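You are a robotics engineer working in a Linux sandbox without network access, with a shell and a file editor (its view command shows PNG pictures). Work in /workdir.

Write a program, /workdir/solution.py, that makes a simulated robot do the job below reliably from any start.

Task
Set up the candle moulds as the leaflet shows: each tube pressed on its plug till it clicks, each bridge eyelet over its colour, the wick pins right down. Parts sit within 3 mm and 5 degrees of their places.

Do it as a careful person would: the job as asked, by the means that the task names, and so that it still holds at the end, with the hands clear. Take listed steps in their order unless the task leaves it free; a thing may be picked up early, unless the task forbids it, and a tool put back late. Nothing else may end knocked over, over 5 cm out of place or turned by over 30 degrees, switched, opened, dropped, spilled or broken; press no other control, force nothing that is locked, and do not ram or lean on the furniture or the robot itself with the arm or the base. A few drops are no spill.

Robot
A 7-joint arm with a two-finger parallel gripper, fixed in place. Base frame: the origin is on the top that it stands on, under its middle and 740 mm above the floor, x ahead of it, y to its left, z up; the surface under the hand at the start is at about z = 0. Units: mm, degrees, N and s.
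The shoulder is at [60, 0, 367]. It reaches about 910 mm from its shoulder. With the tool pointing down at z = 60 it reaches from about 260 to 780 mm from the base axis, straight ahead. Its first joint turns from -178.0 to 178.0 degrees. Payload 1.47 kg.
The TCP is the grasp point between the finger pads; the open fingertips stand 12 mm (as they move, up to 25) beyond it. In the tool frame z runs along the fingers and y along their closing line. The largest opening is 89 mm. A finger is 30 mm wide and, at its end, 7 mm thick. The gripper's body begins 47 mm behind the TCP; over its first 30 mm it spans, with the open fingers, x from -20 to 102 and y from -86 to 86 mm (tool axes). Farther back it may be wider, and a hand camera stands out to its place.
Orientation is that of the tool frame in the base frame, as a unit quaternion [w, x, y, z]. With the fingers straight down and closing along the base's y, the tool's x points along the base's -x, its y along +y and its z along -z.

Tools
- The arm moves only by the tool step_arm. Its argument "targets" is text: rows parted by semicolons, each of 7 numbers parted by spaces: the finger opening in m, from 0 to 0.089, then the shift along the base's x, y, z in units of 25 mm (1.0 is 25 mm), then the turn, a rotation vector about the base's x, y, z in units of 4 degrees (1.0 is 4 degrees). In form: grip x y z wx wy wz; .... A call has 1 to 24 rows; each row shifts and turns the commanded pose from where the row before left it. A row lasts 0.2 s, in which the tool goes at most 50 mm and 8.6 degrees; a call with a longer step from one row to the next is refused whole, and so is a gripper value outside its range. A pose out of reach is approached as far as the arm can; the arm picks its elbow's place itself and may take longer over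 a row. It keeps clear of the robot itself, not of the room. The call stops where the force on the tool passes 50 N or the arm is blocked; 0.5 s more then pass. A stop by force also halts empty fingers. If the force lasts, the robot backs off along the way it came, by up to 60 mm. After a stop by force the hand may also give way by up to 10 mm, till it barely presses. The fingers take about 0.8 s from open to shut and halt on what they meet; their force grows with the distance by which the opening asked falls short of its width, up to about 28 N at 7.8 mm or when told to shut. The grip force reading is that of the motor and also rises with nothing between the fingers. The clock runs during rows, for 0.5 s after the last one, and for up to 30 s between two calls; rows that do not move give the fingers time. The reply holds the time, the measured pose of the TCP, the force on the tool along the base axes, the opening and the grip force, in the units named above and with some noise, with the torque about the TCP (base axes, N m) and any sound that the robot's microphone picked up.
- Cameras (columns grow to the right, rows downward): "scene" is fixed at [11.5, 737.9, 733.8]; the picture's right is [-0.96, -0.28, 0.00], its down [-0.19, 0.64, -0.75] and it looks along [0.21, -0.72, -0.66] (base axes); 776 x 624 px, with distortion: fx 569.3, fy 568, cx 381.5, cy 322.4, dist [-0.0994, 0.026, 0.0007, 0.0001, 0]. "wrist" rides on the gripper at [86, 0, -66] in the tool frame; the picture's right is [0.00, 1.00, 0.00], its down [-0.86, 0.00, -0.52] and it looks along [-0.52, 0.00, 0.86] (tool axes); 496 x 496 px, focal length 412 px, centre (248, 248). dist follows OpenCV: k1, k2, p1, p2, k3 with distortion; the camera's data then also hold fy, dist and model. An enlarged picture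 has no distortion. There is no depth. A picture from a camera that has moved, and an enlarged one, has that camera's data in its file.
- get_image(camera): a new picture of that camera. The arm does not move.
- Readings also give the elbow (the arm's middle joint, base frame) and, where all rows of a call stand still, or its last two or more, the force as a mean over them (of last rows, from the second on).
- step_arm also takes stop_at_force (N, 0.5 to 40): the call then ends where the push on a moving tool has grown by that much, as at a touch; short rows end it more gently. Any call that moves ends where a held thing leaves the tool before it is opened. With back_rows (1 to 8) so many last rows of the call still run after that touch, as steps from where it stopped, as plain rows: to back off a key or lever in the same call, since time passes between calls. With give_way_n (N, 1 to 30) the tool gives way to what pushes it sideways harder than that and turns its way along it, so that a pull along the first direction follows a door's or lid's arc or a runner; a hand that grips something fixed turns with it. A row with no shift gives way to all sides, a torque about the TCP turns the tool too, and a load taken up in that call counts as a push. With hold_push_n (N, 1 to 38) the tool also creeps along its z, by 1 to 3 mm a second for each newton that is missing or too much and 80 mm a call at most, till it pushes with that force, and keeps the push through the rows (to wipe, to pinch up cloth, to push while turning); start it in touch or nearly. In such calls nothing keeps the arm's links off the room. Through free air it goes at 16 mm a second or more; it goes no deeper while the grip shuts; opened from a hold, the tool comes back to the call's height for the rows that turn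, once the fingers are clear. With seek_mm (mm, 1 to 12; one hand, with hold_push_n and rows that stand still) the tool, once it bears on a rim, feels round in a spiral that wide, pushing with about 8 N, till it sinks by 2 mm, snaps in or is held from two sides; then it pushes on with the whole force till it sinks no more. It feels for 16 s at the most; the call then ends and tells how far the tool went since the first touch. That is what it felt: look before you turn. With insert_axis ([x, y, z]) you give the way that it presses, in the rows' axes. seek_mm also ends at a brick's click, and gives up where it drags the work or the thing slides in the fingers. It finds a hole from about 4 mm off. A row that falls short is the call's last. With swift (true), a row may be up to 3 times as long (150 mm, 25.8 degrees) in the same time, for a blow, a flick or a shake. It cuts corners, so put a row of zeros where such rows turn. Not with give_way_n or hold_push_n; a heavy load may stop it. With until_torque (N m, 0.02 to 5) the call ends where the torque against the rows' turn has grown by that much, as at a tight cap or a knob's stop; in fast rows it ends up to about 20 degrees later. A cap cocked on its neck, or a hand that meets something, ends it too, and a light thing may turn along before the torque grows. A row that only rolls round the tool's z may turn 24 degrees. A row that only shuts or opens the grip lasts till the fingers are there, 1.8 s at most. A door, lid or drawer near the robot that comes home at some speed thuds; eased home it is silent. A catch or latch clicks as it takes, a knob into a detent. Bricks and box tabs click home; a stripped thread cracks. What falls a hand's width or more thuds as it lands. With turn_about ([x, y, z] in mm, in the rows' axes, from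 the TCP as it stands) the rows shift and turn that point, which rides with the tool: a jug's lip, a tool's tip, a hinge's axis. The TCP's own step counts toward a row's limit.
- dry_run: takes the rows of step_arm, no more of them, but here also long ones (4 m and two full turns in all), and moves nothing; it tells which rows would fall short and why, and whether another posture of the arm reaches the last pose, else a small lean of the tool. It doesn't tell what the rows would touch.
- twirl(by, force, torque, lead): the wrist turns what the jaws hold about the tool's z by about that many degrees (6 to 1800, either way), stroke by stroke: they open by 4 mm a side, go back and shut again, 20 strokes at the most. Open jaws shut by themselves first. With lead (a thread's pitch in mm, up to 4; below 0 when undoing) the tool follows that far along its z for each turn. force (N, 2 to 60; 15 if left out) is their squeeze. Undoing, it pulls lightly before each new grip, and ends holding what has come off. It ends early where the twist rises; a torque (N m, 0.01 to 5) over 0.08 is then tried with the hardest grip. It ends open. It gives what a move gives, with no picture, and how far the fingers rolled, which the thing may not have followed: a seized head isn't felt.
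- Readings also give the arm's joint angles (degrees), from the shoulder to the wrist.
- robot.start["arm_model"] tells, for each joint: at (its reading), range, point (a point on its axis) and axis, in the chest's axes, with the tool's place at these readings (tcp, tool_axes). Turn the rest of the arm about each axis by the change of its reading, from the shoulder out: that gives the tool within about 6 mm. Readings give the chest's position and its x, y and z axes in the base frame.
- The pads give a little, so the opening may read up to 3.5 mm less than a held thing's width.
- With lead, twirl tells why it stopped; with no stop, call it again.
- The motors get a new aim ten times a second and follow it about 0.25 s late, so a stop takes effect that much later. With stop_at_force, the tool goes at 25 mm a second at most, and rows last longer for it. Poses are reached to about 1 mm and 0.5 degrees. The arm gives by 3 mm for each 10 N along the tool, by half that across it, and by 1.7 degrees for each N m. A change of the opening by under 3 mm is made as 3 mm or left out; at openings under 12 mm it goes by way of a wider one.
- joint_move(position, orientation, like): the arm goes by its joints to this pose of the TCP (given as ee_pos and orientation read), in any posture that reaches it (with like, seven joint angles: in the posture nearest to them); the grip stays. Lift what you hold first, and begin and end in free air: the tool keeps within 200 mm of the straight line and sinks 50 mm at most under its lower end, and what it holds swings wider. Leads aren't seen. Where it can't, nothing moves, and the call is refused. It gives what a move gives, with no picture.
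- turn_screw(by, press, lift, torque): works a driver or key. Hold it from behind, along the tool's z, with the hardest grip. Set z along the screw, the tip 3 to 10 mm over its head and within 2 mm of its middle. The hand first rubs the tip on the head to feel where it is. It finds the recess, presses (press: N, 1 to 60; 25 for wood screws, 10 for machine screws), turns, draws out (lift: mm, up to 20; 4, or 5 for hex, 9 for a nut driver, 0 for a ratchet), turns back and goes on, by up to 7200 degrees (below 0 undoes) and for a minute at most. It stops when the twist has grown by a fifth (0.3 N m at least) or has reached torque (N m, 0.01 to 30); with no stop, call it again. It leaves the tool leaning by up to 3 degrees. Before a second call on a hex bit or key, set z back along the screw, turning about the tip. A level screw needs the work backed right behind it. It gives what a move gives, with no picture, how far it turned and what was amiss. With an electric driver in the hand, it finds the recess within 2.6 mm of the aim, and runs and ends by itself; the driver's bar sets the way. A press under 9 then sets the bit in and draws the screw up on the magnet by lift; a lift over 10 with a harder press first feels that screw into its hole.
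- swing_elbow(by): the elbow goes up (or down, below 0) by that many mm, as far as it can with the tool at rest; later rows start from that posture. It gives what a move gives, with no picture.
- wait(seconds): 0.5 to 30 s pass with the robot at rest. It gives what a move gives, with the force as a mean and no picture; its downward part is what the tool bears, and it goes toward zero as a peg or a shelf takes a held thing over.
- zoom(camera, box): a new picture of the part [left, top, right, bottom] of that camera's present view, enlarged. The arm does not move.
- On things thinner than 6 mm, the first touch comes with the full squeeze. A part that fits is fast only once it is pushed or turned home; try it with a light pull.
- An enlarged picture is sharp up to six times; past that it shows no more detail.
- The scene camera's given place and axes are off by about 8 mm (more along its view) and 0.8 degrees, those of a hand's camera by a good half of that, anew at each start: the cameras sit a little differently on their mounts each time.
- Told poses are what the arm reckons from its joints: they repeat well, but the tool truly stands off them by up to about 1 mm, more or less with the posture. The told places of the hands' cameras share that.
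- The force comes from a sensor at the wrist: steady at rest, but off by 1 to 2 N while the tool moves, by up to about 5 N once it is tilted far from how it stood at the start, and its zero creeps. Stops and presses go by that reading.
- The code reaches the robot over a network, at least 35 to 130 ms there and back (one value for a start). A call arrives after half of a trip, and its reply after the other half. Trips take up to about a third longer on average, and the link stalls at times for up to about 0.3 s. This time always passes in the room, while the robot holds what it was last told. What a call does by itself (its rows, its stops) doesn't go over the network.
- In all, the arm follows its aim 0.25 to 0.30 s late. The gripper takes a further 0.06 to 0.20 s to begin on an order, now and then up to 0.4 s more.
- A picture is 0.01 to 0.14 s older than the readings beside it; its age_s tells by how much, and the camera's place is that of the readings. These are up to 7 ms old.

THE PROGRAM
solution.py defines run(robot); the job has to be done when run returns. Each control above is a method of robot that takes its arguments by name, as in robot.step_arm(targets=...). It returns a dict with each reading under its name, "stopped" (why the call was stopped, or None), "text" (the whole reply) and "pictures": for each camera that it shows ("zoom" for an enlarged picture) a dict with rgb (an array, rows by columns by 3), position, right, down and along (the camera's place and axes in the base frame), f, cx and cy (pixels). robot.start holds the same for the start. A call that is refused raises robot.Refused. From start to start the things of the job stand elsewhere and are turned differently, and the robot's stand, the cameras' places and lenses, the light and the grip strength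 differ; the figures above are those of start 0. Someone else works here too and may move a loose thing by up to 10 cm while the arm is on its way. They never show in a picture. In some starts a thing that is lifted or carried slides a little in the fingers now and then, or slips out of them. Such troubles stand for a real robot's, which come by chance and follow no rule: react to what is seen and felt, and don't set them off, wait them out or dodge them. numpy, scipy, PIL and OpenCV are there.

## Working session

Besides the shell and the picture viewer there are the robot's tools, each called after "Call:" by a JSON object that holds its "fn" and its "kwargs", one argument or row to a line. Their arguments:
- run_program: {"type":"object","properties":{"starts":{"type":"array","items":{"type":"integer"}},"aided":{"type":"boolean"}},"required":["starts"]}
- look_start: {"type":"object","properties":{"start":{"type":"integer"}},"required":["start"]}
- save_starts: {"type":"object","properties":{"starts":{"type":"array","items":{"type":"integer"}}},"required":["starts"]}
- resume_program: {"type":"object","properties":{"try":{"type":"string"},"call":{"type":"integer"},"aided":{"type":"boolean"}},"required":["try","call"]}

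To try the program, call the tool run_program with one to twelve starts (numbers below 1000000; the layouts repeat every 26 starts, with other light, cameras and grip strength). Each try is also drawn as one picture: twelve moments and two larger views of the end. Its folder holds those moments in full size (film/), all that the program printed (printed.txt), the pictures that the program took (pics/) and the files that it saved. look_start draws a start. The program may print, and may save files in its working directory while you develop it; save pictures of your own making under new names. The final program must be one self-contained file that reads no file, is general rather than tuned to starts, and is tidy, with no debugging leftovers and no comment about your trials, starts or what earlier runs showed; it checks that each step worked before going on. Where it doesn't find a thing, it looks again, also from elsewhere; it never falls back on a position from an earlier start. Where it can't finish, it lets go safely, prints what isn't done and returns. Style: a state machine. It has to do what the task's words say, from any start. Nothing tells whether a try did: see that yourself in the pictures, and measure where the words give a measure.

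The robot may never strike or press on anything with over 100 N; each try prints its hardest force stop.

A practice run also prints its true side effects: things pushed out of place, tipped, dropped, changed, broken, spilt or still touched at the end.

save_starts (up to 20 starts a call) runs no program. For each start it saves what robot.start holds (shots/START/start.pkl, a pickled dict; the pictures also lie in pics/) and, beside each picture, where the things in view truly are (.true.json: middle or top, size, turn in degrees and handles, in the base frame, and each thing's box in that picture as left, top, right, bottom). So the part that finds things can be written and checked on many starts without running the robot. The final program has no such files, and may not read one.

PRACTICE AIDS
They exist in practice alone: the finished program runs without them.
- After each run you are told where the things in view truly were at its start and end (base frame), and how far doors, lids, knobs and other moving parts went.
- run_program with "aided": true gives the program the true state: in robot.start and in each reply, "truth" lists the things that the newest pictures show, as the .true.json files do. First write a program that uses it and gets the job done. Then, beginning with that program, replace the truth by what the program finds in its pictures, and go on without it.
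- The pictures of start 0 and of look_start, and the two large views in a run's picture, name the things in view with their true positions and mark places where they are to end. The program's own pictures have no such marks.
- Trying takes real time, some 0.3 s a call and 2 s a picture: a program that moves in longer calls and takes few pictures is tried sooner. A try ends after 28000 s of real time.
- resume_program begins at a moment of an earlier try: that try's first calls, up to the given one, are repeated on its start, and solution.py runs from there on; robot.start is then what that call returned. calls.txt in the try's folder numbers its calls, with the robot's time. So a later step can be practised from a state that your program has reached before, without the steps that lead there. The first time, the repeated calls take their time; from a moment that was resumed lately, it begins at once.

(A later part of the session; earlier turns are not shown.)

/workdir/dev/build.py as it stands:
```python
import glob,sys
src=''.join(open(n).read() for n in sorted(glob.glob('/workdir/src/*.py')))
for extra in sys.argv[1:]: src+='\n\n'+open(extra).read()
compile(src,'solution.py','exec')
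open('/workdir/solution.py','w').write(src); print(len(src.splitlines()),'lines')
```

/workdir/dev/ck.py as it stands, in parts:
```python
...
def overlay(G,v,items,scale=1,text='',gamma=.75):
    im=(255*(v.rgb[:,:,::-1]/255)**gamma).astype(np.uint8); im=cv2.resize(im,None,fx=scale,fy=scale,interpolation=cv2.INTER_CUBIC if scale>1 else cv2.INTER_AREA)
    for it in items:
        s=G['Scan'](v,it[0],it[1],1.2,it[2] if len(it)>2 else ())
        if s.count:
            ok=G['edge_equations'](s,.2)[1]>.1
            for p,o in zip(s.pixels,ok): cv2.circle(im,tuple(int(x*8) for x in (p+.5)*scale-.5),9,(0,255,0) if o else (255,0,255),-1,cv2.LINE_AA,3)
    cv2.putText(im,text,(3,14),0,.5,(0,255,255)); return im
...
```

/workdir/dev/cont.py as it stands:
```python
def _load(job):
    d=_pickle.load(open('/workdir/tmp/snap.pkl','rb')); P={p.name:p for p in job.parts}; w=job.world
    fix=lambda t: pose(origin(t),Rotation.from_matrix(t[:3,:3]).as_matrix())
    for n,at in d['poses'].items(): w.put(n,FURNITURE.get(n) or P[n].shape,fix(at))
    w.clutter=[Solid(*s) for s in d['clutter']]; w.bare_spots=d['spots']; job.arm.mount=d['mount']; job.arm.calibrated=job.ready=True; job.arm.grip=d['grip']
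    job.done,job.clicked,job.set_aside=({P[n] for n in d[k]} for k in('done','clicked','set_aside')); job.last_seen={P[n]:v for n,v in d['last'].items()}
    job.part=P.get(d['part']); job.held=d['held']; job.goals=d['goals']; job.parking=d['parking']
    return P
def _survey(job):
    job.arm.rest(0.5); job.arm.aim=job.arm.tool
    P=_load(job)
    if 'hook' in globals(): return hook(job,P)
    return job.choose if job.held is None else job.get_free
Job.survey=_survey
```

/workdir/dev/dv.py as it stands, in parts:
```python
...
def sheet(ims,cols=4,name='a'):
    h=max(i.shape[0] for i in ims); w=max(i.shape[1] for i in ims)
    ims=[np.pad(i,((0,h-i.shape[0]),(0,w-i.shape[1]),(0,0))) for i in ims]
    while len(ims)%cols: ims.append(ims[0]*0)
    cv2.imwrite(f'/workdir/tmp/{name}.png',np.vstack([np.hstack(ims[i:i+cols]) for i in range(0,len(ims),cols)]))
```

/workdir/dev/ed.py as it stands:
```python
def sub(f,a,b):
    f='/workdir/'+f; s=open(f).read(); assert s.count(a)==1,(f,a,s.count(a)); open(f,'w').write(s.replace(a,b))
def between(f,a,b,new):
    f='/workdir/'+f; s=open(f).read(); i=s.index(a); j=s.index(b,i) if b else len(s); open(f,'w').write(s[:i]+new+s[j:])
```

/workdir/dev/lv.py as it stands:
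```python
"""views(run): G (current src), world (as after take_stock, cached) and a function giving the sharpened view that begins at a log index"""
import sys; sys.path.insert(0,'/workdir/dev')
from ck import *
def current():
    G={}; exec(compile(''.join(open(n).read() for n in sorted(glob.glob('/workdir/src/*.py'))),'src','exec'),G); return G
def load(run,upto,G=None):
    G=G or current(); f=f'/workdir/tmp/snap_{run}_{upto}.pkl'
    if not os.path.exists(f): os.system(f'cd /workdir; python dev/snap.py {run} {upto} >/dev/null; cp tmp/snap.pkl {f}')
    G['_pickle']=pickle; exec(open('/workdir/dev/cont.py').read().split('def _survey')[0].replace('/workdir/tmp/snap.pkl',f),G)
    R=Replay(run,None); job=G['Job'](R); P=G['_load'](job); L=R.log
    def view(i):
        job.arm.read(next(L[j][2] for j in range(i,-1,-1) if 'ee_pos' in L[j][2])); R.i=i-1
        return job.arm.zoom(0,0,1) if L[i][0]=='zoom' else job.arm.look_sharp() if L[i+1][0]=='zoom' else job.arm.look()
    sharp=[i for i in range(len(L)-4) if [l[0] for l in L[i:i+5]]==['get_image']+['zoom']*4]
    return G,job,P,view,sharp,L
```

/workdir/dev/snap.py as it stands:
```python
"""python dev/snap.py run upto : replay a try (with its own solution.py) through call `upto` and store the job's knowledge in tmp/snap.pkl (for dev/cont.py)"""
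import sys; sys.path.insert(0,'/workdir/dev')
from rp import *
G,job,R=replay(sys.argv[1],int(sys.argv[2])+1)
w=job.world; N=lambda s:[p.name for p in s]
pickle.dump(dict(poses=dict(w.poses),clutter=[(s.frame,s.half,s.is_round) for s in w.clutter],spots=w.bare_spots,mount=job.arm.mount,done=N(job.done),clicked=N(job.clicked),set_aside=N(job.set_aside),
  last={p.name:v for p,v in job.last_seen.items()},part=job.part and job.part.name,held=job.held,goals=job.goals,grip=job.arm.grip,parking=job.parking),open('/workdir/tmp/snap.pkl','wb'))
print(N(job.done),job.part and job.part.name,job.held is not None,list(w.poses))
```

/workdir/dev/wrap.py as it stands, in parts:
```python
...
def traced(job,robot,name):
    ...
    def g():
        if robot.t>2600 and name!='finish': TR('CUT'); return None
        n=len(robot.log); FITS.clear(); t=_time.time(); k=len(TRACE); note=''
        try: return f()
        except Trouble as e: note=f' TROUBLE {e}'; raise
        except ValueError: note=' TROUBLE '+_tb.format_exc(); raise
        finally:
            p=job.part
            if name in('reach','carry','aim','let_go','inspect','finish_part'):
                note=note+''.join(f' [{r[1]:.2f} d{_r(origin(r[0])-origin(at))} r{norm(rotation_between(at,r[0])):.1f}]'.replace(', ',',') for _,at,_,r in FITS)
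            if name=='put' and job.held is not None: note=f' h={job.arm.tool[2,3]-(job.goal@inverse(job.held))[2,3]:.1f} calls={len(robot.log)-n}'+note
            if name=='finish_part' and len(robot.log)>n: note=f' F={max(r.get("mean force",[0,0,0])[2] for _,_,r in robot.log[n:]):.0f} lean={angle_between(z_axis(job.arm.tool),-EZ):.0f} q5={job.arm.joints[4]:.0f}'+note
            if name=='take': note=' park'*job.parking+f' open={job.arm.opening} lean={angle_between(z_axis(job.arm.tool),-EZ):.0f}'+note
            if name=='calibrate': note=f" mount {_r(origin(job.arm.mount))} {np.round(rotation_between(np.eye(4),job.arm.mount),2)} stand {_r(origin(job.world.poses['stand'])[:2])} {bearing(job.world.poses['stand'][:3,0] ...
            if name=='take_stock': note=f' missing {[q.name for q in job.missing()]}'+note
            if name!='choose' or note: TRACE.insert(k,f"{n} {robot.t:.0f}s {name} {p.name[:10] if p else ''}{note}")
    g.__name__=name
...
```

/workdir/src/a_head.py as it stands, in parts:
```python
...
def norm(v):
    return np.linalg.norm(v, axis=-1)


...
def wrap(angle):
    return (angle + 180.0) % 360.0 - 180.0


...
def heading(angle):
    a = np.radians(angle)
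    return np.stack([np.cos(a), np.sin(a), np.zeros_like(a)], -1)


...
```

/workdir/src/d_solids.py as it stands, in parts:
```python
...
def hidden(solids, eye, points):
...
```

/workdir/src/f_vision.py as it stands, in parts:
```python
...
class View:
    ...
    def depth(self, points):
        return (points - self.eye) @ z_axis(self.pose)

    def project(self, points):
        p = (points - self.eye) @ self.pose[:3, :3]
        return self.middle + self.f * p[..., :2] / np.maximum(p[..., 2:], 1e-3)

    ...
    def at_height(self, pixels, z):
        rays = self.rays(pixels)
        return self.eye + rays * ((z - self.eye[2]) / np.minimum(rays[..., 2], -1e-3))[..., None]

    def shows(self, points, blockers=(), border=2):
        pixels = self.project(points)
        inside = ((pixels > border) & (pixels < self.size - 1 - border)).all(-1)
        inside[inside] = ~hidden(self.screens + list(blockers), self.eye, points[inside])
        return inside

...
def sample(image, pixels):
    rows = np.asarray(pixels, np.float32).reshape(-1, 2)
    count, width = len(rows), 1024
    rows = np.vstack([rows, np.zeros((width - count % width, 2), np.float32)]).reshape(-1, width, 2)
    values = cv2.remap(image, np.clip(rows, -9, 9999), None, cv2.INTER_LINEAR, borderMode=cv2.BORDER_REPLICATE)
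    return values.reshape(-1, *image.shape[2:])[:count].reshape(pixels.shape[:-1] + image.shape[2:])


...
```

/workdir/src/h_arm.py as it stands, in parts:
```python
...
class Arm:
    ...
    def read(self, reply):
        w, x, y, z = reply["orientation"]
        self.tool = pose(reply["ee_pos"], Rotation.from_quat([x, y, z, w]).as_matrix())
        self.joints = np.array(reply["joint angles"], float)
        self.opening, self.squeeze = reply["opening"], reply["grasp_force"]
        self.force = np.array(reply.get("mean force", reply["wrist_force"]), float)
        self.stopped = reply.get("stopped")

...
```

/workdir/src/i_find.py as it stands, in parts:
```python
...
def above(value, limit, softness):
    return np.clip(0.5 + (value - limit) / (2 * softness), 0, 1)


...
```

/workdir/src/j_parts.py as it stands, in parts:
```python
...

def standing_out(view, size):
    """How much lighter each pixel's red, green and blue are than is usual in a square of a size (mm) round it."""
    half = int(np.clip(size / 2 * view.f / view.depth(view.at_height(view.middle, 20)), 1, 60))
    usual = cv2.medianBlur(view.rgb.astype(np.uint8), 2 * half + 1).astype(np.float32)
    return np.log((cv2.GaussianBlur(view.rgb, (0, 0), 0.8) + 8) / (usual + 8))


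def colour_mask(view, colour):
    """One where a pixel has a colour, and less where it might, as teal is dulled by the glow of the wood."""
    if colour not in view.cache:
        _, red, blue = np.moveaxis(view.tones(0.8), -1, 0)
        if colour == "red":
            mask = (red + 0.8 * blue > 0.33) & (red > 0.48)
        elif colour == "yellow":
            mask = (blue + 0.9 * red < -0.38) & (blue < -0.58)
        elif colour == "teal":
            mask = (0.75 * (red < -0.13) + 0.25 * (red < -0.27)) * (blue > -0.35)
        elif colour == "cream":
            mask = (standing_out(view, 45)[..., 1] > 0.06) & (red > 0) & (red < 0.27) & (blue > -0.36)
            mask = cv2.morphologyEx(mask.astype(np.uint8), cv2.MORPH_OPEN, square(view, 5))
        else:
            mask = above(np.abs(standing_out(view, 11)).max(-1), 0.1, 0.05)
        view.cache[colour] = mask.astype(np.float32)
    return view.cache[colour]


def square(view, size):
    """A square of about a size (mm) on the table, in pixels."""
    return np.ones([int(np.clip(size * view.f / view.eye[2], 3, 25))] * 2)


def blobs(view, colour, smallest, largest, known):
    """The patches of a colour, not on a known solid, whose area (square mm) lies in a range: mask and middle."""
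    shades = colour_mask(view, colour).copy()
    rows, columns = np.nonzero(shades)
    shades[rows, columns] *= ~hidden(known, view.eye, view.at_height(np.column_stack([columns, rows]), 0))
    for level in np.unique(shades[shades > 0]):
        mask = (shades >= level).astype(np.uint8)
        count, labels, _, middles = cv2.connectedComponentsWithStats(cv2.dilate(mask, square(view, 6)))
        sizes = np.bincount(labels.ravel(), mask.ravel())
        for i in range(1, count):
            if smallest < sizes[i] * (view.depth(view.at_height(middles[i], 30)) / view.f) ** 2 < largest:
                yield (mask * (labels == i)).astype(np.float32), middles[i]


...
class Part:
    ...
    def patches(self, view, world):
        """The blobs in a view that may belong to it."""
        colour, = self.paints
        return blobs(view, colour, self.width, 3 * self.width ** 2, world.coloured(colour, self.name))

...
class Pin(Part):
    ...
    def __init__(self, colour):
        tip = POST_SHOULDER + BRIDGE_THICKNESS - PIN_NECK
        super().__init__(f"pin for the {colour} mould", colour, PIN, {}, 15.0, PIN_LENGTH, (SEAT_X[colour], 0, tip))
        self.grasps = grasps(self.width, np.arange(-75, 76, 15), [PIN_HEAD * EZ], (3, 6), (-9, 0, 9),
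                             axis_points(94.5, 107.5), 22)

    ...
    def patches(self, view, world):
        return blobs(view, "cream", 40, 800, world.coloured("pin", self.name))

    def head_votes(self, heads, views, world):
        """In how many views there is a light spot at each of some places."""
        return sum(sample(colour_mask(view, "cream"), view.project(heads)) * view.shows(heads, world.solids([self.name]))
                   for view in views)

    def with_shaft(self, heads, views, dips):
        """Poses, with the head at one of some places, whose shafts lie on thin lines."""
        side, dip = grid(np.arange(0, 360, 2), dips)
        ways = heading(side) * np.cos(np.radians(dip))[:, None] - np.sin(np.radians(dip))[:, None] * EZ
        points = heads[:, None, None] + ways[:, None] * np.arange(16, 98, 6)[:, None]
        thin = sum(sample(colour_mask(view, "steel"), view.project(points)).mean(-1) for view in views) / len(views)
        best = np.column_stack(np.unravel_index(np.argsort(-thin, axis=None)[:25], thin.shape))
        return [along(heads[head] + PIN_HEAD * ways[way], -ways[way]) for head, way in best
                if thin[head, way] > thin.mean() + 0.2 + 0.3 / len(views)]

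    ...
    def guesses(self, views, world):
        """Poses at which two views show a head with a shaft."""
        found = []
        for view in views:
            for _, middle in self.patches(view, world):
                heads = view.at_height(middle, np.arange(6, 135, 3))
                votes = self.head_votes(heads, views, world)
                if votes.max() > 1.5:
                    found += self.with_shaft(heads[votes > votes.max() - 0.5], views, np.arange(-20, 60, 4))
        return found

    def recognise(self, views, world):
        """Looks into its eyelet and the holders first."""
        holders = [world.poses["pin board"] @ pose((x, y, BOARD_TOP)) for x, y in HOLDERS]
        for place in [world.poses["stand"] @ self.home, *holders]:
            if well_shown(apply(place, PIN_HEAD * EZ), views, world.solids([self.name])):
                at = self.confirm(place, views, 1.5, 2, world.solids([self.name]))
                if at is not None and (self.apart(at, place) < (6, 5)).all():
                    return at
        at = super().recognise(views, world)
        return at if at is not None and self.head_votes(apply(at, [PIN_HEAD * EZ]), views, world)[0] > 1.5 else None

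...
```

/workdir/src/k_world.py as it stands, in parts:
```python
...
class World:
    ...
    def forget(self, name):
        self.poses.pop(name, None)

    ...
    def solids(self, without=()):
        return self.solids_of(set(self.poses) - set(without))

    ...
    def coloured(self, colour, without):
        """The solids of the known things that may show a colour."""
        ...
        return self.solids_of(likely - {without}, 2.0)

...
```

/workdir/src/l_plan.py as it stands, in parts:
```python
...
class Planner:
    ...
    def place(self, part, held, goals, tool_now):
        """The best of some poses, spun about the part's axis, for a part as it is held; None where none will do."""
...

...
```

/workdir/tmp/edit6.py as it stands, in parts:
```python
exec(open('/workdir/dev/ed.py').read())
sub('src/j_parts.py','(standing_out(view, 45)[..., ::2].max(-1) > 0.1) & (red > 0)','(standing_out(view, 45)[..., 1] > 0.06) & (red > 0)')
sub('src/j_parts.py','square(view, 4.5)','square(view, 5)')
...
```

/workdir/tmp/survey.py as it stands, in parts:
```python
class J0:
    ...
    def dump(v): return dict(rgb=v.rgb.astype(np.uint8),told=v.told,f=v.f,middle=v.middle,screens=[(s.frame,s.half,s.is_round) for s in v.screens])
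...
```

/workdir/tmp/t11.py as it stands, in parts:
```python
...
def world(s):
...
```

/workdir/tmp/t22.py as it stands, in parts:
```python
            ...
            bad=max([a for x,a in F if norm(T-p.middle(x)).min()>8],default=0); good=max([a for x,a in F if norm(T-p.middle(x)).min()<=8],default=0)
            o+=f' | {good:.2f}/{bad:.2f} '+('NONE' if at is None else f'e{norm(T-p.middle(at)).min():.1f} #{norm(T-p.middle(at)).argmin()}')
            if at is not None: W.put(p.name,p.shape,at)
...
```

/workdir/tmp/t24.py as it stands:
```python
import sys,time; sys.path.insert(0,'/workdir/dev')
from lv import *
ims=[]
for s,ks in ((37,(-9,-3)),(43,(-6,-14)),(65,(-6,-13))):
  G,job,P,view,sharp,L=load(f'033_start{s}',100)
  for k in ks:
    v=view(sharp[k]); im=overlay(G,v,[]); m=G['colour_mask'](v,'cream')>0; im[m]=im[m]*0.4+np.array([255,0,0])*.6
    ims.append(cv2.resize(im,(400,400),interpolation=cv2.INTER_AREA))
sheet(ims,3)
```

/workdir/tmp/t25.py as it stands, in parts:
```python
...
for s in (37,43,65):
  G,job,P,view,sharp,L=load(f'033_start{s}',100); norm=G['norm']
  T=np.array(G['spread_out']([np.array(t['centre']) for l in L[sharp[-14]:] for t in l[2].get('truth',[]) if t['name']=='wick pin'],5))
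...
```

View /workdir/tmp/a.png

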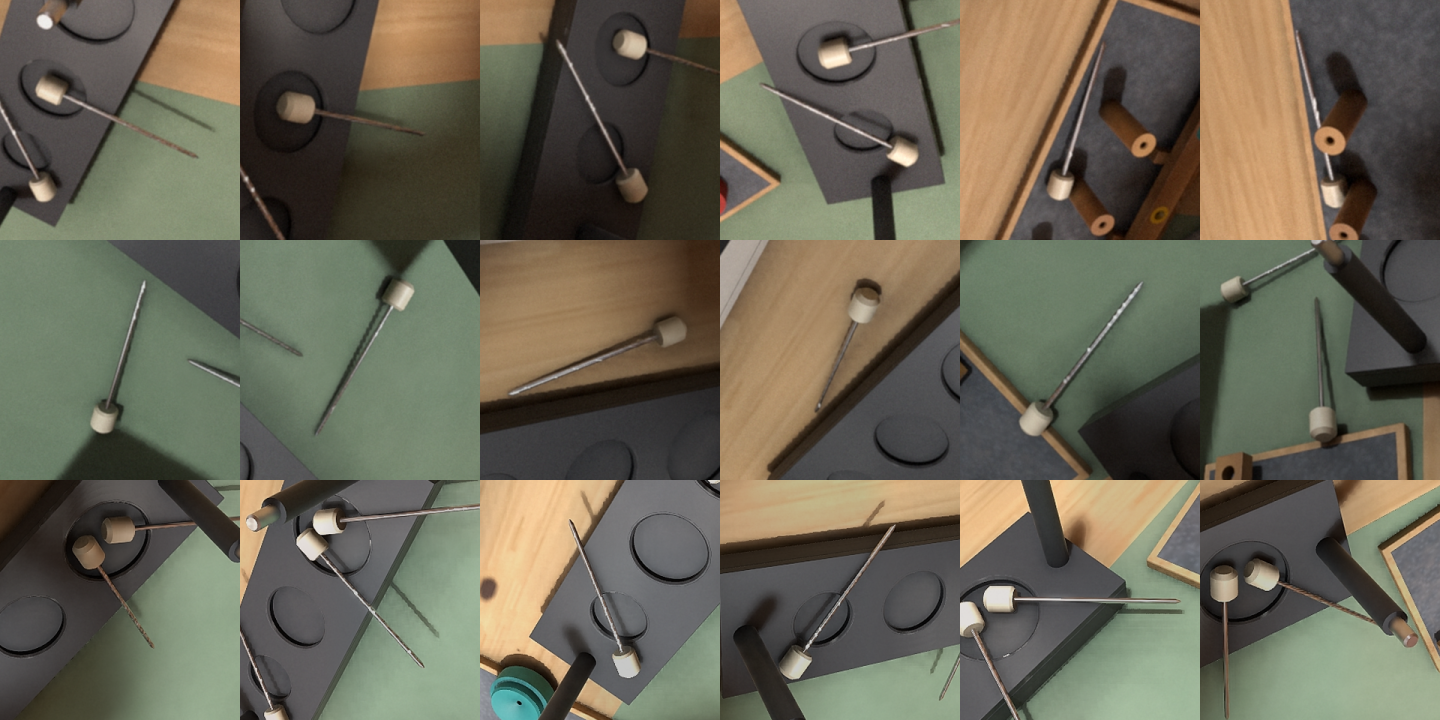

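```bash
cd /workdir && cat > tmp/e1.py <<'E'
exec(open('dev/ed.py').read())
f='src/j_parts.py'
between(f,'def standing_out(view, size):','def colour_mask(','''def in_pixels(view, size):
    """A size (mm) on the table, as it shows in the middle of a view."""
    return np.clip(size * view.f / view.depth(view.at_height(view.middle, 20)), 1, 60)


def light_spots(view, radius):
    """Where a view has more red or more blue than nearly all of a ring of a radius (mm) round that place."""
    radius = in_pixels(view, radius)
    light = np.log(cv2.GaussianBlur(view.rgb, (0, 0), radius / 8)[..., ::2] + 8)
    shifts = np.round(radius * heading(np.arange(0, 360, 30))[:, :2]).astype(int)
    return sum((light > np.roll(light, shift, (0, 1)) + 0.15).any(-1).astype(np.uint8) for shift in shifts) > 9


def thin_things(view, width):
    """How far each pixel differs from what is usual in a square of a width (mm) round it."""
    usual = cv2.medianBlur(view.rgb.astype(np.uint8), 2 * int(in_pixels(view, width / 2)) + 1).astype(np.float32)
    return np.abs(np.log((cv2.GaussianBlur(view.rgb, (0, 0), 0.8) + 8) / (usual + 8))).max(-1)


''')
sub(f,'''            mask = (standing_out(view, 45)[..., 1] > 0.06) & (red > 0) & (red < 0.27) & (blue > -0.36)
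            mask = cv2.morphologyEx(mask.astype(np.uint8), cv2.MORPH_OPEN, square(view, 5))
''','''            mask = light_spots(view, 15) & (red > -0.05) & (red < 0.36) & (blue > -0.4) & (blue < 0)
            mask = cv2.morphologyEx(mask.astype(np.uint8), cv2.MORPH_OPEN, square(view, 5))
''')
sub(f,"above(np.abs(standing_out(view, 11)).max(-1), 0.1, 0.05)","above(thin_things(view, 11), 0.1, 0.05)")
E
cat dev/ed.py; python tmp/e1.py; sed -n 1,45p src/j_parts.py; python tmp/t24.py; python tmp/t22.py 37 43 65
```

```text
def sub(f,a,b):
    f='/workdir/'+f; s=open(f).read(); assert s.count(a)==1,(f,a,s.count(a)); open(f,'w').write(s.replace(a,b))
def between(f,a,b,new):
    f='/workdir/'+f; s=open(f).read(); i=s.index(a); j=s.index(b,i) if b else len(s); open(f,'w').write(s[:i]+new+s[j:])


# ---------------------------------------------------------------- finding the loose parts

def in_pixels(view, size):
    """A size (mm) on the table, as it shows in the middle of a view."""
    return np.clip(size * view.f / view.depth(view.at_height(view.middle, 20)), 1, 60)


def light_spots(view, radius):
    """Where a view has more red or more blue than nearly all of a ring of a radius (mm) round that place."""
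    radius = in_pixels(view, radius)
    light = np.log(cv2.GaussianBlur(view.rgb, (0, 0), radius / 8)[..., ::2] + 8)
    shifts = np.round(radius * heading(np.arange(0, 360, 30))[:, :2]).astype(int)
    return sum((light > np.roll(light, shift, (0, 1)) + 0.15).any(-1).astype(np.uint8) for shift in shifts) > 9


def thin_things(view, width):
    """How far each pixel differs from what is usual in a square of a width (mm) round it."""
    usual = cv2.medianBlur(view.rgb.astype(np.uint8), 2 * int(in_pixels(view, width / 2)) + 1).astype(np.float32)
    return np.abs(np.log((cv2.GaussianBlur(view.rgb, (0, 0), 0.8) + 8) / (usual + 8))).max(-1)


def colour_mask(view, colour):
    """One where a pixel has a colour, and less where it might, as teal is dulled by the glow of the wood."""
    if colour not in view.cache:
        _, red, blue = np.moveaxis(view.tones(0.8), -1, 0)
        if colour == "red":
            mask = (red + 0.8 * blue > 0.33) & (red > 0.48)
        elif colour == "yellow":
            mask = (blue + 0.9 * red < -0.38) & (blue < -0.58)
        elif colour == "teal":
            mask = (0.75 * (red < -0.13) + 0.25 * (red < -0.27)) * (blue > -0.35)
        elif colour == "cream":
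            mask = light_spots(view, 15) & (red > -0.05) & (red < 0.36) & (blue > -0.4) & (blue < 0)
            mask = cv2.morphologyEx(mask.astype(np.uint8), cv2.MORPH_OPEN, square(view, 5))
        else:
            mask = above(thin_things(view, 11), 0.1, 0.05)
        view.cache[colour] = mask.astype(np.float32)
    return view.cache[colour]


def square(view, size):
    """A square of about a size (mm) on the table, in pixels."""
    return np.ones([int(np.clip(size * view.f / view.eye[2], 3, 25))] * 2)
37 hints [[863, 719], [45, 3, 212, 206, 579], [385, 265, 232, 241, 226, 89, 44, 51, 455, 212], [457, 90, 21, 43, 20, 52, 202], [242, 167, 466]] 3
 | 0.81/0.44 e1.3 #1 | 0.81/0.44 e1.3 #0 | 0.00/0.23 NONE [1, 1, 0] 8
 | 0.75/0.51 e1.1 #1 | 0.75/0.45 e1.0 #0 | 0.00/0.22 NONE [1, 1, 0] 8
 | 0.00/0.32 NONE | 0.00/0.32 NONE | 0.00/0.32 NONE [0, 0, 1] 3
43 hints [[333, 48, 304, 196, 45, 43, 41], [349, 49, 199, 196, 306, 45, 316, 39], [588, 525], [520, 590, 951, 571, 784, 801, 777], [842, 783, 872, 497]] 3
 | 0.72/0.27 e2.5 #1 | 0.72/0.44 e2.5 #2 | 0.72/0.27 e2.2 #0 [1, 1, 1] 13
 | 0.78/0.52 e1.7 #1 | 0.00/0.21 NONE | 0.00/0.14 NONE [1, 1, 1] 6
 | 0.70/0.43 e1.7 #2 | 0.70/0.50 e1.4 #0 | 0.67/0.42 e2.0 #1 [1, 1, 1] 15
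65 hints [[245, 478, 46, 41, 46, 519, 526, 155, 575, 169, 227, 558], [241, 45, 155], [581, 502, 269, 224], [417, 587, 583, 542, 265, 478], [1364, 1243, 1368, 1245, 536, 1425, 404, 407, 411, 539, 481, 1826, 517]] 3
 | 0.84/0.57 e0.9 #2 | 0.82/0.60 e0.8 #0 | 0.76/0.57 e1.9 #1 [1, 1, 1] 15
 | 0.77/0.58 e0.8 #1 | 0.78/0.57 e1.5 #0 | 0.76/0.57 e1.2 #2 [1, 1, 1] 14
 | 0.85/0.57 e1.2 #0 | 0.80/0.30 e1.1 #2 | 0.00/0.30 NONE [1, 0, 1] 9
```

View /workdir/tmp/a.png

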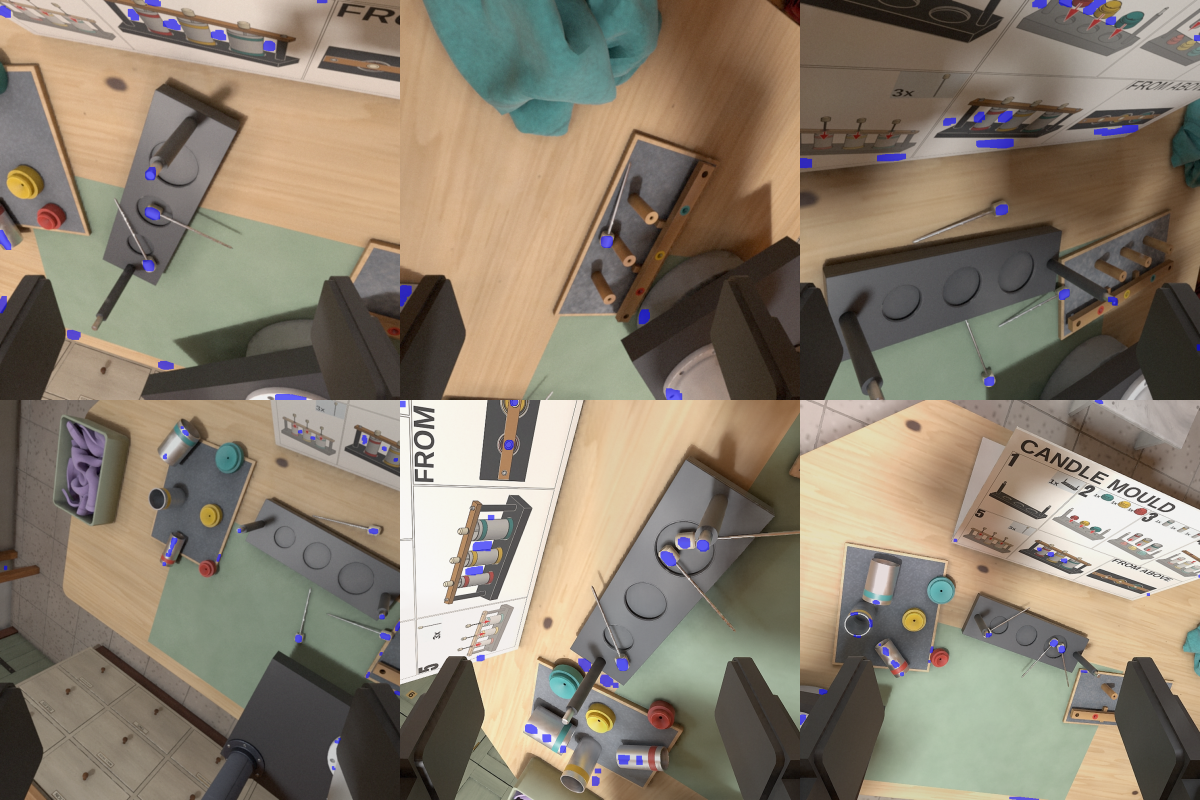

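```bash
cd /workdir && cat > tmp/e1.py <<'E'
exec(open('dev/ed.py').read())
f='src/j_parts.py'
sub(f,'''    shades[rows, columns] *= ~hidden(known, view.eye, view.at_height(np.column_stack([columns, rows]), 0))
''','''    places = view.at_height(np.column_stack([columns, rows]), 0)
    shades[rows, columns] *= ~hidden(known + view.screens, view.eye, places) & (norm(places) < 950)
''')
sub(f,'''                if votes.max() > 1.5:
                    found += self.with_shaft(heads[votes > votes.max() - 0.5], views, np.arange(-20, 60, 4))
''','''                found += self.with_shaft(heads[votes > votes.max() - 0.5], views, np.arange(-20, 84, 4))
''')
sub(f,'"""Poses at which two views show a head with a shaft."""','"""Poses at which the views show a head with a shaft."""')
sub(f,"views, world)[0] > 1.5 else None","views, world)[0] > 0.5 else None")
sub(f,"axis=None)[:25]","axis=None)[:15]")
sub(f,'''        return sum(sample(colour_mask(view, "cream"), view.project(heads)) * view.shows(heads, world.solids([self.name]))
                   for view in views)''','''        blockers = world.solids([self.name])
        return sum(sample(colour_mask(view, "cream"), view.project(heads)) * view.shows(heads, blockers)
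                   for view in views)''')
E
python tmp/e1.py; sed -i "s/o+=f' | {good/o+=f' | n{len(p.guesses(V,W))} {good/" tmp/t22.py; python tmp/t22.py 37 43 65
```

```text
37 hints [[719], [45, 3], [385, 265, 232, 241, 226, 89, 44, 51], [457, 90, 21, 43, 20, 52], [242, 167, 466]] 3
 | n165 0.81/0.56 e1.3 #1 | n120 0.81/0.44 e1.3 #0 | n75 0.00/0.36 NONE [1, 1, 0] 18
 | n165 0.75/0.47 e1.4 #1 | n120 0.75/0.44 e1.1 #0 | n75 0.00/0.45 NONE [1, 1, 0] 20
 | n0 0.00/0.32 NONE | n0 0.00/0.32 NONE | n0 0.00/0.32 NONE [0, 0, 1] 3
43 hints [[333, 48, 304, 196, 45, 43, 41], [349, 49, 199, 196, 306, 45, 316, 39], [585, 525], [520, 590, 571, 777], [842, 783, 872, 497]] 3
 | n195 0.72/0.40 e2.5 #1 | n150 0.72/0.43 e2.5 #2 | n135 0.72/0.56 e2.2 #0 [1, 1, 1] 28
 | n90 0.87/0.79 e1.7 #1 | n45 0.87/0.79 e3.2 #0 | n30 0.00/0.78 e157.7 #1 [1, 1, 1] 15
 | n152 0.70/0.55 e1.8 #2 | n122 0.70/0.44 e1.4 #0 | n77 0.67/0.42 e2.0 #1 [1, 1, 1] 25
65 hints [[245, 46, 41, 46, 155, 169, 227], [241, 45, 155], [581, 269, 224], [417, 587, 583, 542, 478], [536, 404, 407, 411, 539]] 3
 | n247 0.76/0.67 e1.9 #1 | n217 0.40/0.67 NONE | n217 0.40/0.67 NONE [1, 1, 1] 27
 | n285 0.77/0.58 e0.8 #1 | n240 0.77/0.42 e1.5 #0 | n210 0.76/0.42 e1.3 #2 [1, 1, 1] 32
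 | n120 0.85/0.66 e1.2 #0 | n105 0.83/0.50 e1.1 #2 | n60 0.83/0.62 e0.9 #1 [1, 0, 1] 20
```

```bash
cd /workdir && cat > tmp/t26.py <<'E'
import sys,time; sys.path.insert(0,'/workdir/dev')
from lv import *
ims=[]
for s,k in ((37,-3),(43,-6)):
  G,job,P,view,sharp,L=load(f'033_start{s}',100); W=job.world; pins=list(job.pins.values())
  for p in pins: W.forget(p.name)
  for j in range(3):
    v=view(sharp[k+j]); im=overlay(G,v,[]); m=G['colour_mask'](v,'cream')>0; t=G['colour_mask'](v,'steel')[...,None]*.6
    im=(im*(1-t)+t*np.array([0,0,255])).astype(np.uint8); im[m]=im[m]*0.4+np.array([255,0,0])*.6
    print(s,j,[(m.round().tolist(),int(b.sum())) for b,m in p.patches(v,W)])
    ims.append(cv2.resize(im,(500,500),interpolation=cv2.INTER_AREA))
sheet(ims,3)
E
python tmp/t26.py
```

```text
37 0 []
37 1 []
37 2 []
43 0 [([824.0, 323.0], 220), ([501.0, 521.0], 735), ([470.0, 946.0], 519)]
43 1 [([544.0, 481.0], 721)]
43 2 [([535.0, 461.0], 857), ([695.0, 980.0], 1045)]
```

View /workdir/tmp/a.png

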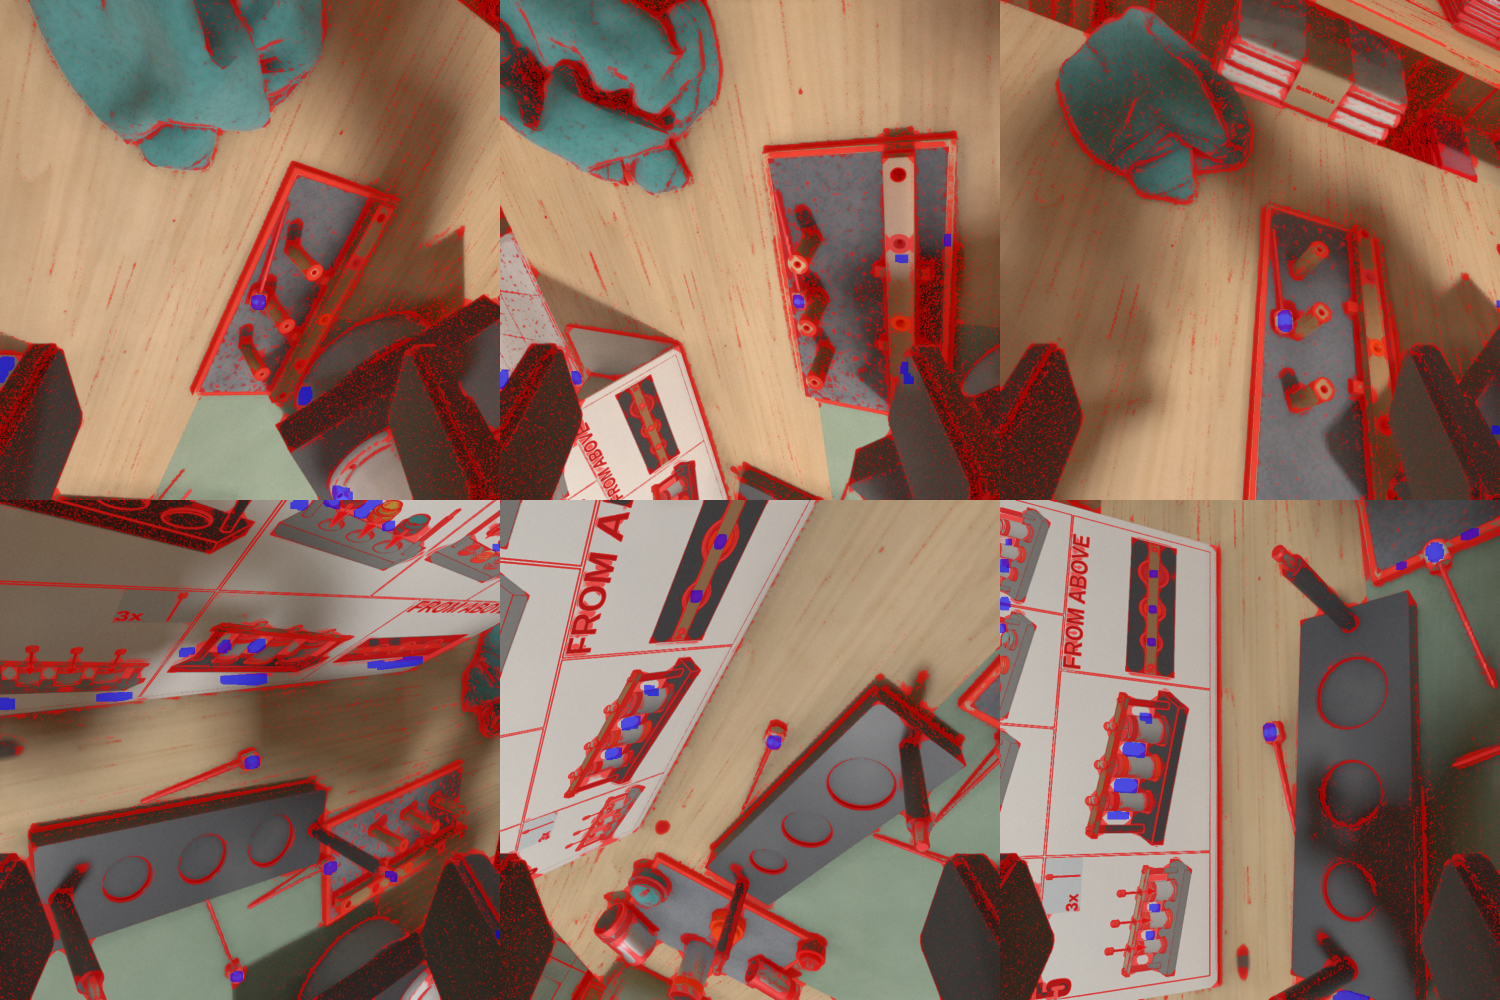

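```bash
cd /workdir && cat > tmp/e1.py <<'E'
exec(open('dev/ed.py').read())
f='src/j_parts.py'
sub(f,'''                found += self.with_shaft(heads[votes > votes.max() - 0.5], views, np.arange(-20, 84, 4))
''','''                if votes.max() > 1.5:
                    found += self.with_shaft(heads[votes > votes.max() - 0.5], views, np.arange(-20, 84, 4))
''')
sub(f,'"""Poses at which the views show a head with a shaft."""','"""Poses at which two views show a head with a shaft."""')
sub(f,"views, world)[0] > 0.5 else None","views, world)[0] > 1.5 else None")
sub(f,'f"pin for the {colour} mould"','f"wick pin ({colour})"')
sub(f,'world.coloured("pin", self.name)','world.coloured("wick", self.name)')
sub('dev/wrap.py',"p.name[:10]","p.name.replace('wick ','')[:10]")
E
python tmp/e1.py; python tmp/t22.py 37 43 65; cat tmp/t13.py
```

```text
exec(open('/workdir/tmp/t7.py').read().split("if __name__")[0])
_fit=fit; F=[]
def fit(*a,**k): r=_fit(*a,**k); F.append(r); return r
for s in map(int,sys.argv[1:]):
    t0=time.time(); D,tr,W=load3(s); o='%2d'%s
    for n in ('tube board','pin board'): F.clear(); W.refit(n,D[n]); o+=' %.2f'%F[0][1]
    for p,nm,k in [(Bridge(),'pin bridge','pin board')]+[(Plug(c),c+' mould plug','tube board') for c in COLOURS]+[(Tube(c),TN[c]+' mould tube','tube board') for c in COLOURS]:
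        F.clear(); t=tr.get(nm); at=p.recognise(D[k],W)
        if at is None: o+=' | NONE %.2f'%max([a for _,a in F],default=0); continue
        W.put(p.name,p.shape,at); good=[a for x,a in F if (p.apart(x,at)<(3,8)).all()]; bad=[a for x,a in F if not (p.apart(x,at)<(3,8)).all()]
        e=norm(p.middle(at)-t['centre']) if t else 0
        o+=' | %.0f/%.0f'%(100*max(good),100*max(bad,default=0))+(' ERR%.0f'%e if e>2 else '')+('' if well_shown(p.middle(at),D[k]) else ' notshown')
    print(o,round(time.time()-t0),flush=True)Traceback (most recent call last):
  File "/workdir/tmp/t22.py", line 4, in <module>
    G,job,P,view,sharp,L=load(f'033_start{s}',100); W=job.world; norm=G['norm']
                         ~~~~^^^^^^^^^^^^^^^^^^^^^
  File "/workdir/dev/lv.py", line 10, in load
    R=Replay(run,None); job=G['Job'](R); P=G['_load'](job); L=R.log
                                           ~~~~~~~~~~^^^^^
  File "<string>", line 4, in _load
KeyError: 'pin for the red mould'
```

```bash
cd /workdir && cat dev/cont.py dev/snap.py; ls tmp/snap_*
```

```text
def _load(job):
    d=_pickle.load(open('/workdir/tmp/snap.pkl','rb')); P={p.name:p for p in job.parts}; w=job.world
    fix=lambda t: pose(origin(t),Rotation.from_matrix(t[:3,:3]).as_matrix())
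    for n,at in d['poses'].items(): w.put(n,FURNITURE.get(n) or P[n].shape,fix(at))
    w.clutter=[Solid(*s) for s in d['clutter']]; w.bare_spots=d['spots']; job.arm.mount=d['mount']; job.arm.calibrated=job.ready=True; job.arm.grip=d['grip']
    job.done,job.clicked,job.set_aside=({P[n] for n in d[k]} for k in('done','clicked','set_aside')); job.last_seen={P[n]:v for n,v in d['last'].items()}
    job.part=P.get(d['part']); job.held=d['held']; job.goals=d['goals']; job.parking=d['parking']
    return P
def _survey(job):
    job.arm.rest(0.5); job.arm.aim=job.arm.tool
    P=_load(job)
    if 'hook' in globals(): return hook(job,P)
    return job.choose if job.held is None else job.get_free
Job.survey=_survey
"""python dev/snap.py run upto : replay a try (with its own solution.py) through call `upto` and store the job's knowledge in tmp/snap.pkl (for dev/cont.py)"""
import sys; sys.path.insert(0,'/workdir/dev')
from rp import *
G,job,R=replay(sys.argv[1],int(sys.argv[2])+1)
w=job.world; N=lambda s:[p.name for p in s]
pickle.dump(dict(poses=dict(w.poses),clutter=[(s.frame,s.half,s.is_round) for s in w.clutter],spots=w.bare_spots,mount=job.arm.mount,done=N(job.done),clicked=N(job.clicked),set_aside=N(job.set_aside),
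  last={p.name:v for p,v in job.last_seen.items()},part=job.part and job.part.name,held=job.held,goals=job.goals,grip=job.arm.grip,parking=job.parking),open('/workdir/tmp/snap.pkl','wb'))
print(N(job.done),job.part and job.part.name,job.held is not None,list(w.poses))
tmp/snap_033_start37_100.pkl
tmp/snap_033_start43_100.pkl
tmp/snap_033_start65_100.pkl
```

```bash
cd /workdir && python - <<'E'
import pickle,glob
for f in glob.glob('tmp/snap_033*'):
    d=pickle.load(open(f,'rb')); r=lambda n: f"wick pin ({n.split()[3]})" if n and n.startswith('pin for') else n
    for k in('poses','last'): d[k]={r(n):v for n,v in d[k].items()}
    d['part']=r(d['part']); pickle.dump(d,open(f,'wb'))
E
(python tmp/t22.py 37 43 65 > tmp/o1.txt 2>&1 &) ; python tmp/t13.py 0 2 3 5 10 12 13 14 16 21 23 25; cat tmp/o1.txt
```

```text
 0 0.83 0.88 | 87/58 | 88/78 | 87/54 | 88/83 | 77/49 | 87/51 | 92/56 48
 2 0.86 0.87 | 85/51 | 83/85 | 84/59 | 86/77 | 86/59 | 84/41 | 85/38 61
 3 0.76 0.82 | 78/46 | 87/83 | 87/85 | 84/74 | 88/46 | 79/37 | 84/40 55
 5 0.75 0.68 | 70/48 | 75/55 | 79/51 | 82/77 | 69/40 | 71/44 | 76/36 48
10 0.83 0.91 | 83/59 | 78/42 | 86/76 | 85/73 | 85/47 | 86/41 | 87/37 35
12 0.78 0.87 | 70/53 | 74/51 | 74/73 | 79/74 | 75/42 | 79/50 | 83/39 32
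13 0.84 0.82 | 81/60 | 78/61 | 87/49 | 87/82 | 83/53 | 88/40 | 89/48 27
14 0.76 0.89 | 77/50 | 77/53 | 86/79 | 89/84 | 77/45 | 78/51 | 88/38 25
16 0.60 0.86 | 84/51 | 82/75 ERR3 | 79/57 | 77/68 ERR2 | 82/38 ERR3 | 72/44 | 87/55 ERR3 notshown 27
21 0.86 0.91 | 80/63 | 89/52 | 90/58 | 86/73 | 82/53 | 75/39 | 90/42 28
23 0.83 0.93 | 96/64 | 90/84 | 90/81 | 86/77 | 84/45 | 84/41 | 90/49 25
25 0.84 0.94 | 89/62 | 85/56 | 94/82 | 90/80 | 87/47 | 86/45 | 90/52 ERR3 notshown 25
37 hints [[50, 719], [45, 3, 49], [385, 265, 232, 241, 226, 89, 44, 51, 188], [457, 90, 21, 43, 20, 52], [242, 167, 466]] 4
 | n90 0.81/0.44 e1.3 #1 | n45 0.81/0.44 e1.3 #0 | n0 0.00/0.23 NONE [1, 1, 0] 15
 | n90 0.75/0.47 e1.1 #1 | n45 0.75/0.44 e1.1 #0 | n0 0.00/0.22 NONE [1, 1, 0] 15
 | n45 0.70/0.32 e1.7 #2 | n0 0.00/0.32 NONE | n0 0.00/0.32 NONE [0, 0, 1] 10
43 hints [[333, 48, 304, 196, 45, 61, 46, 41], [349, 49, 199, 69, 196, 306, 46, 316, 60, 39, 82], [585, 525, 71], [520, 590, 571, 777], [842, 783, 872, 497]] 4
 | n135 0.72/0.27 e2.5 #1 | n90 0.72/0.42 e2.5 #2 | n45 0.72/0.27 e2.2 #0 [1, 1, 1] 24
 | n75 0.78/0.53 e1.7 #1 | n30 0.64/0.40 e4.5 #2 | n0 0.00/0.14 NONE [1, 1, 1] 13
 | n135 0.70/0.55 e1.8 #2 | n90 0.70/0.44 e1.4 #0 | n45 0.67/0.42 e2.0 #1 [1, 1, 1] 26
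65 hints [[245, 46, 41, 46, 53, 155, 169, 227], [241, 45, 155, 53], [581, 269, 224], [417, 587, 583, 542, 478], [536, 404, 407, 411, 539]] 4
 | n107 0.84/0.57 e0.9 #2 | n122 0.82/0.60 e1.4 #0 | n77 0.76/0.57 e1.9 #1 [1, 1, 1] 25
 | n135 0.77/0.58 e0.8 #1 | n90 0.77/0.57 e1.5 #0 | n60 0.76/0.57 e1.3 #2 [1, 1, 1] 24
 | n45 0.85/0.55 e1.2 #0 | n45 0.80/0.30 e1.1 #2 | n0 0.00/0.30 NONE [1, 0, 1] 16
```

```bash
cd /workdir && python dev/build.py dev/wrap.py && cat dev/tr.py; df -h /workdir | tail -1; du -sh runs
```

```text
2296 lines
"""python dev/tr.py run [filter] : trace merged with unexpected true motions"""
import sys; sys.path.insert(0,'/workdir/dev')
from rp import *
import re
def moves(log):
    last={}; out=[]; run={}
    for i,(n,k,r) in enumerate(log):
        if 'ee_pos' in r: ee=np.array(r['ee_pos']); g=r['grasp_force']
        for t in r.get('truth',[]):
            if not re.search('mould|bridge|board|leaflet',t['name']): continue
            c=np.array(t['centre']); p=last.get(t['name'])
            if p is not None and np.linalg.norm(c-p[0])>2.5 and not (p[1] or (g>8 and np.linalg.norm(c-ee)<(140 if 'bridge' in t['name'] else 60))):
                out.append((i,f"    ~{i} {t['name'][:12]} {p[0].astype(int).tolist()}->{c.astype(int).tolist()} tilt {t['tilt']} hand {np.linalg.norm(p[0]-ee):.0f} ({p[2]})"))
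            if p is None or np.linalg.norm(c-p[0])>2.5 or p[1]: last[t['name']]=[c,g>8 and np.linalg.norm(c-ee)<(140 if 'bridge' in t['name'] else 60),i]
            else: p[2]=i
    return out
if __name__=='__main__':
    for run in sys.argv[1].split(','):
        L=[(int(re.match(r'\s*!?(\d+)',l).group(1)) if re.match(r'\s*!?(\d+)',l) else None,l.rstrip()) for l in open(folder(run)+'/trace.txt')]
        k=0
        for j,(n,l) in enumerate(L):
            k=n if n is not None else k; L[j]=(k,l)
        try: M=moves(getlog(run))
        except FileNotFoundError: M=[]
        print('==',run)
        for n,l in sorted(L+M,key=lambda x:x[0]):
            if len(sys.argv)>2 and sys.argv[2]=='all' or re.search(r'TROUBLE|~|^ *!(?!\d+ heard snap F)(?!\d+ heard snap$)|search|park|other|FINAL|^end|Error|File|inspect|(?<!\]) \[0\.[0-6]\d d|missing \[.+\]',l): print(l[:190])
/dev/vda        252G  2.7G   79G   4% /
1.1G	runs
```

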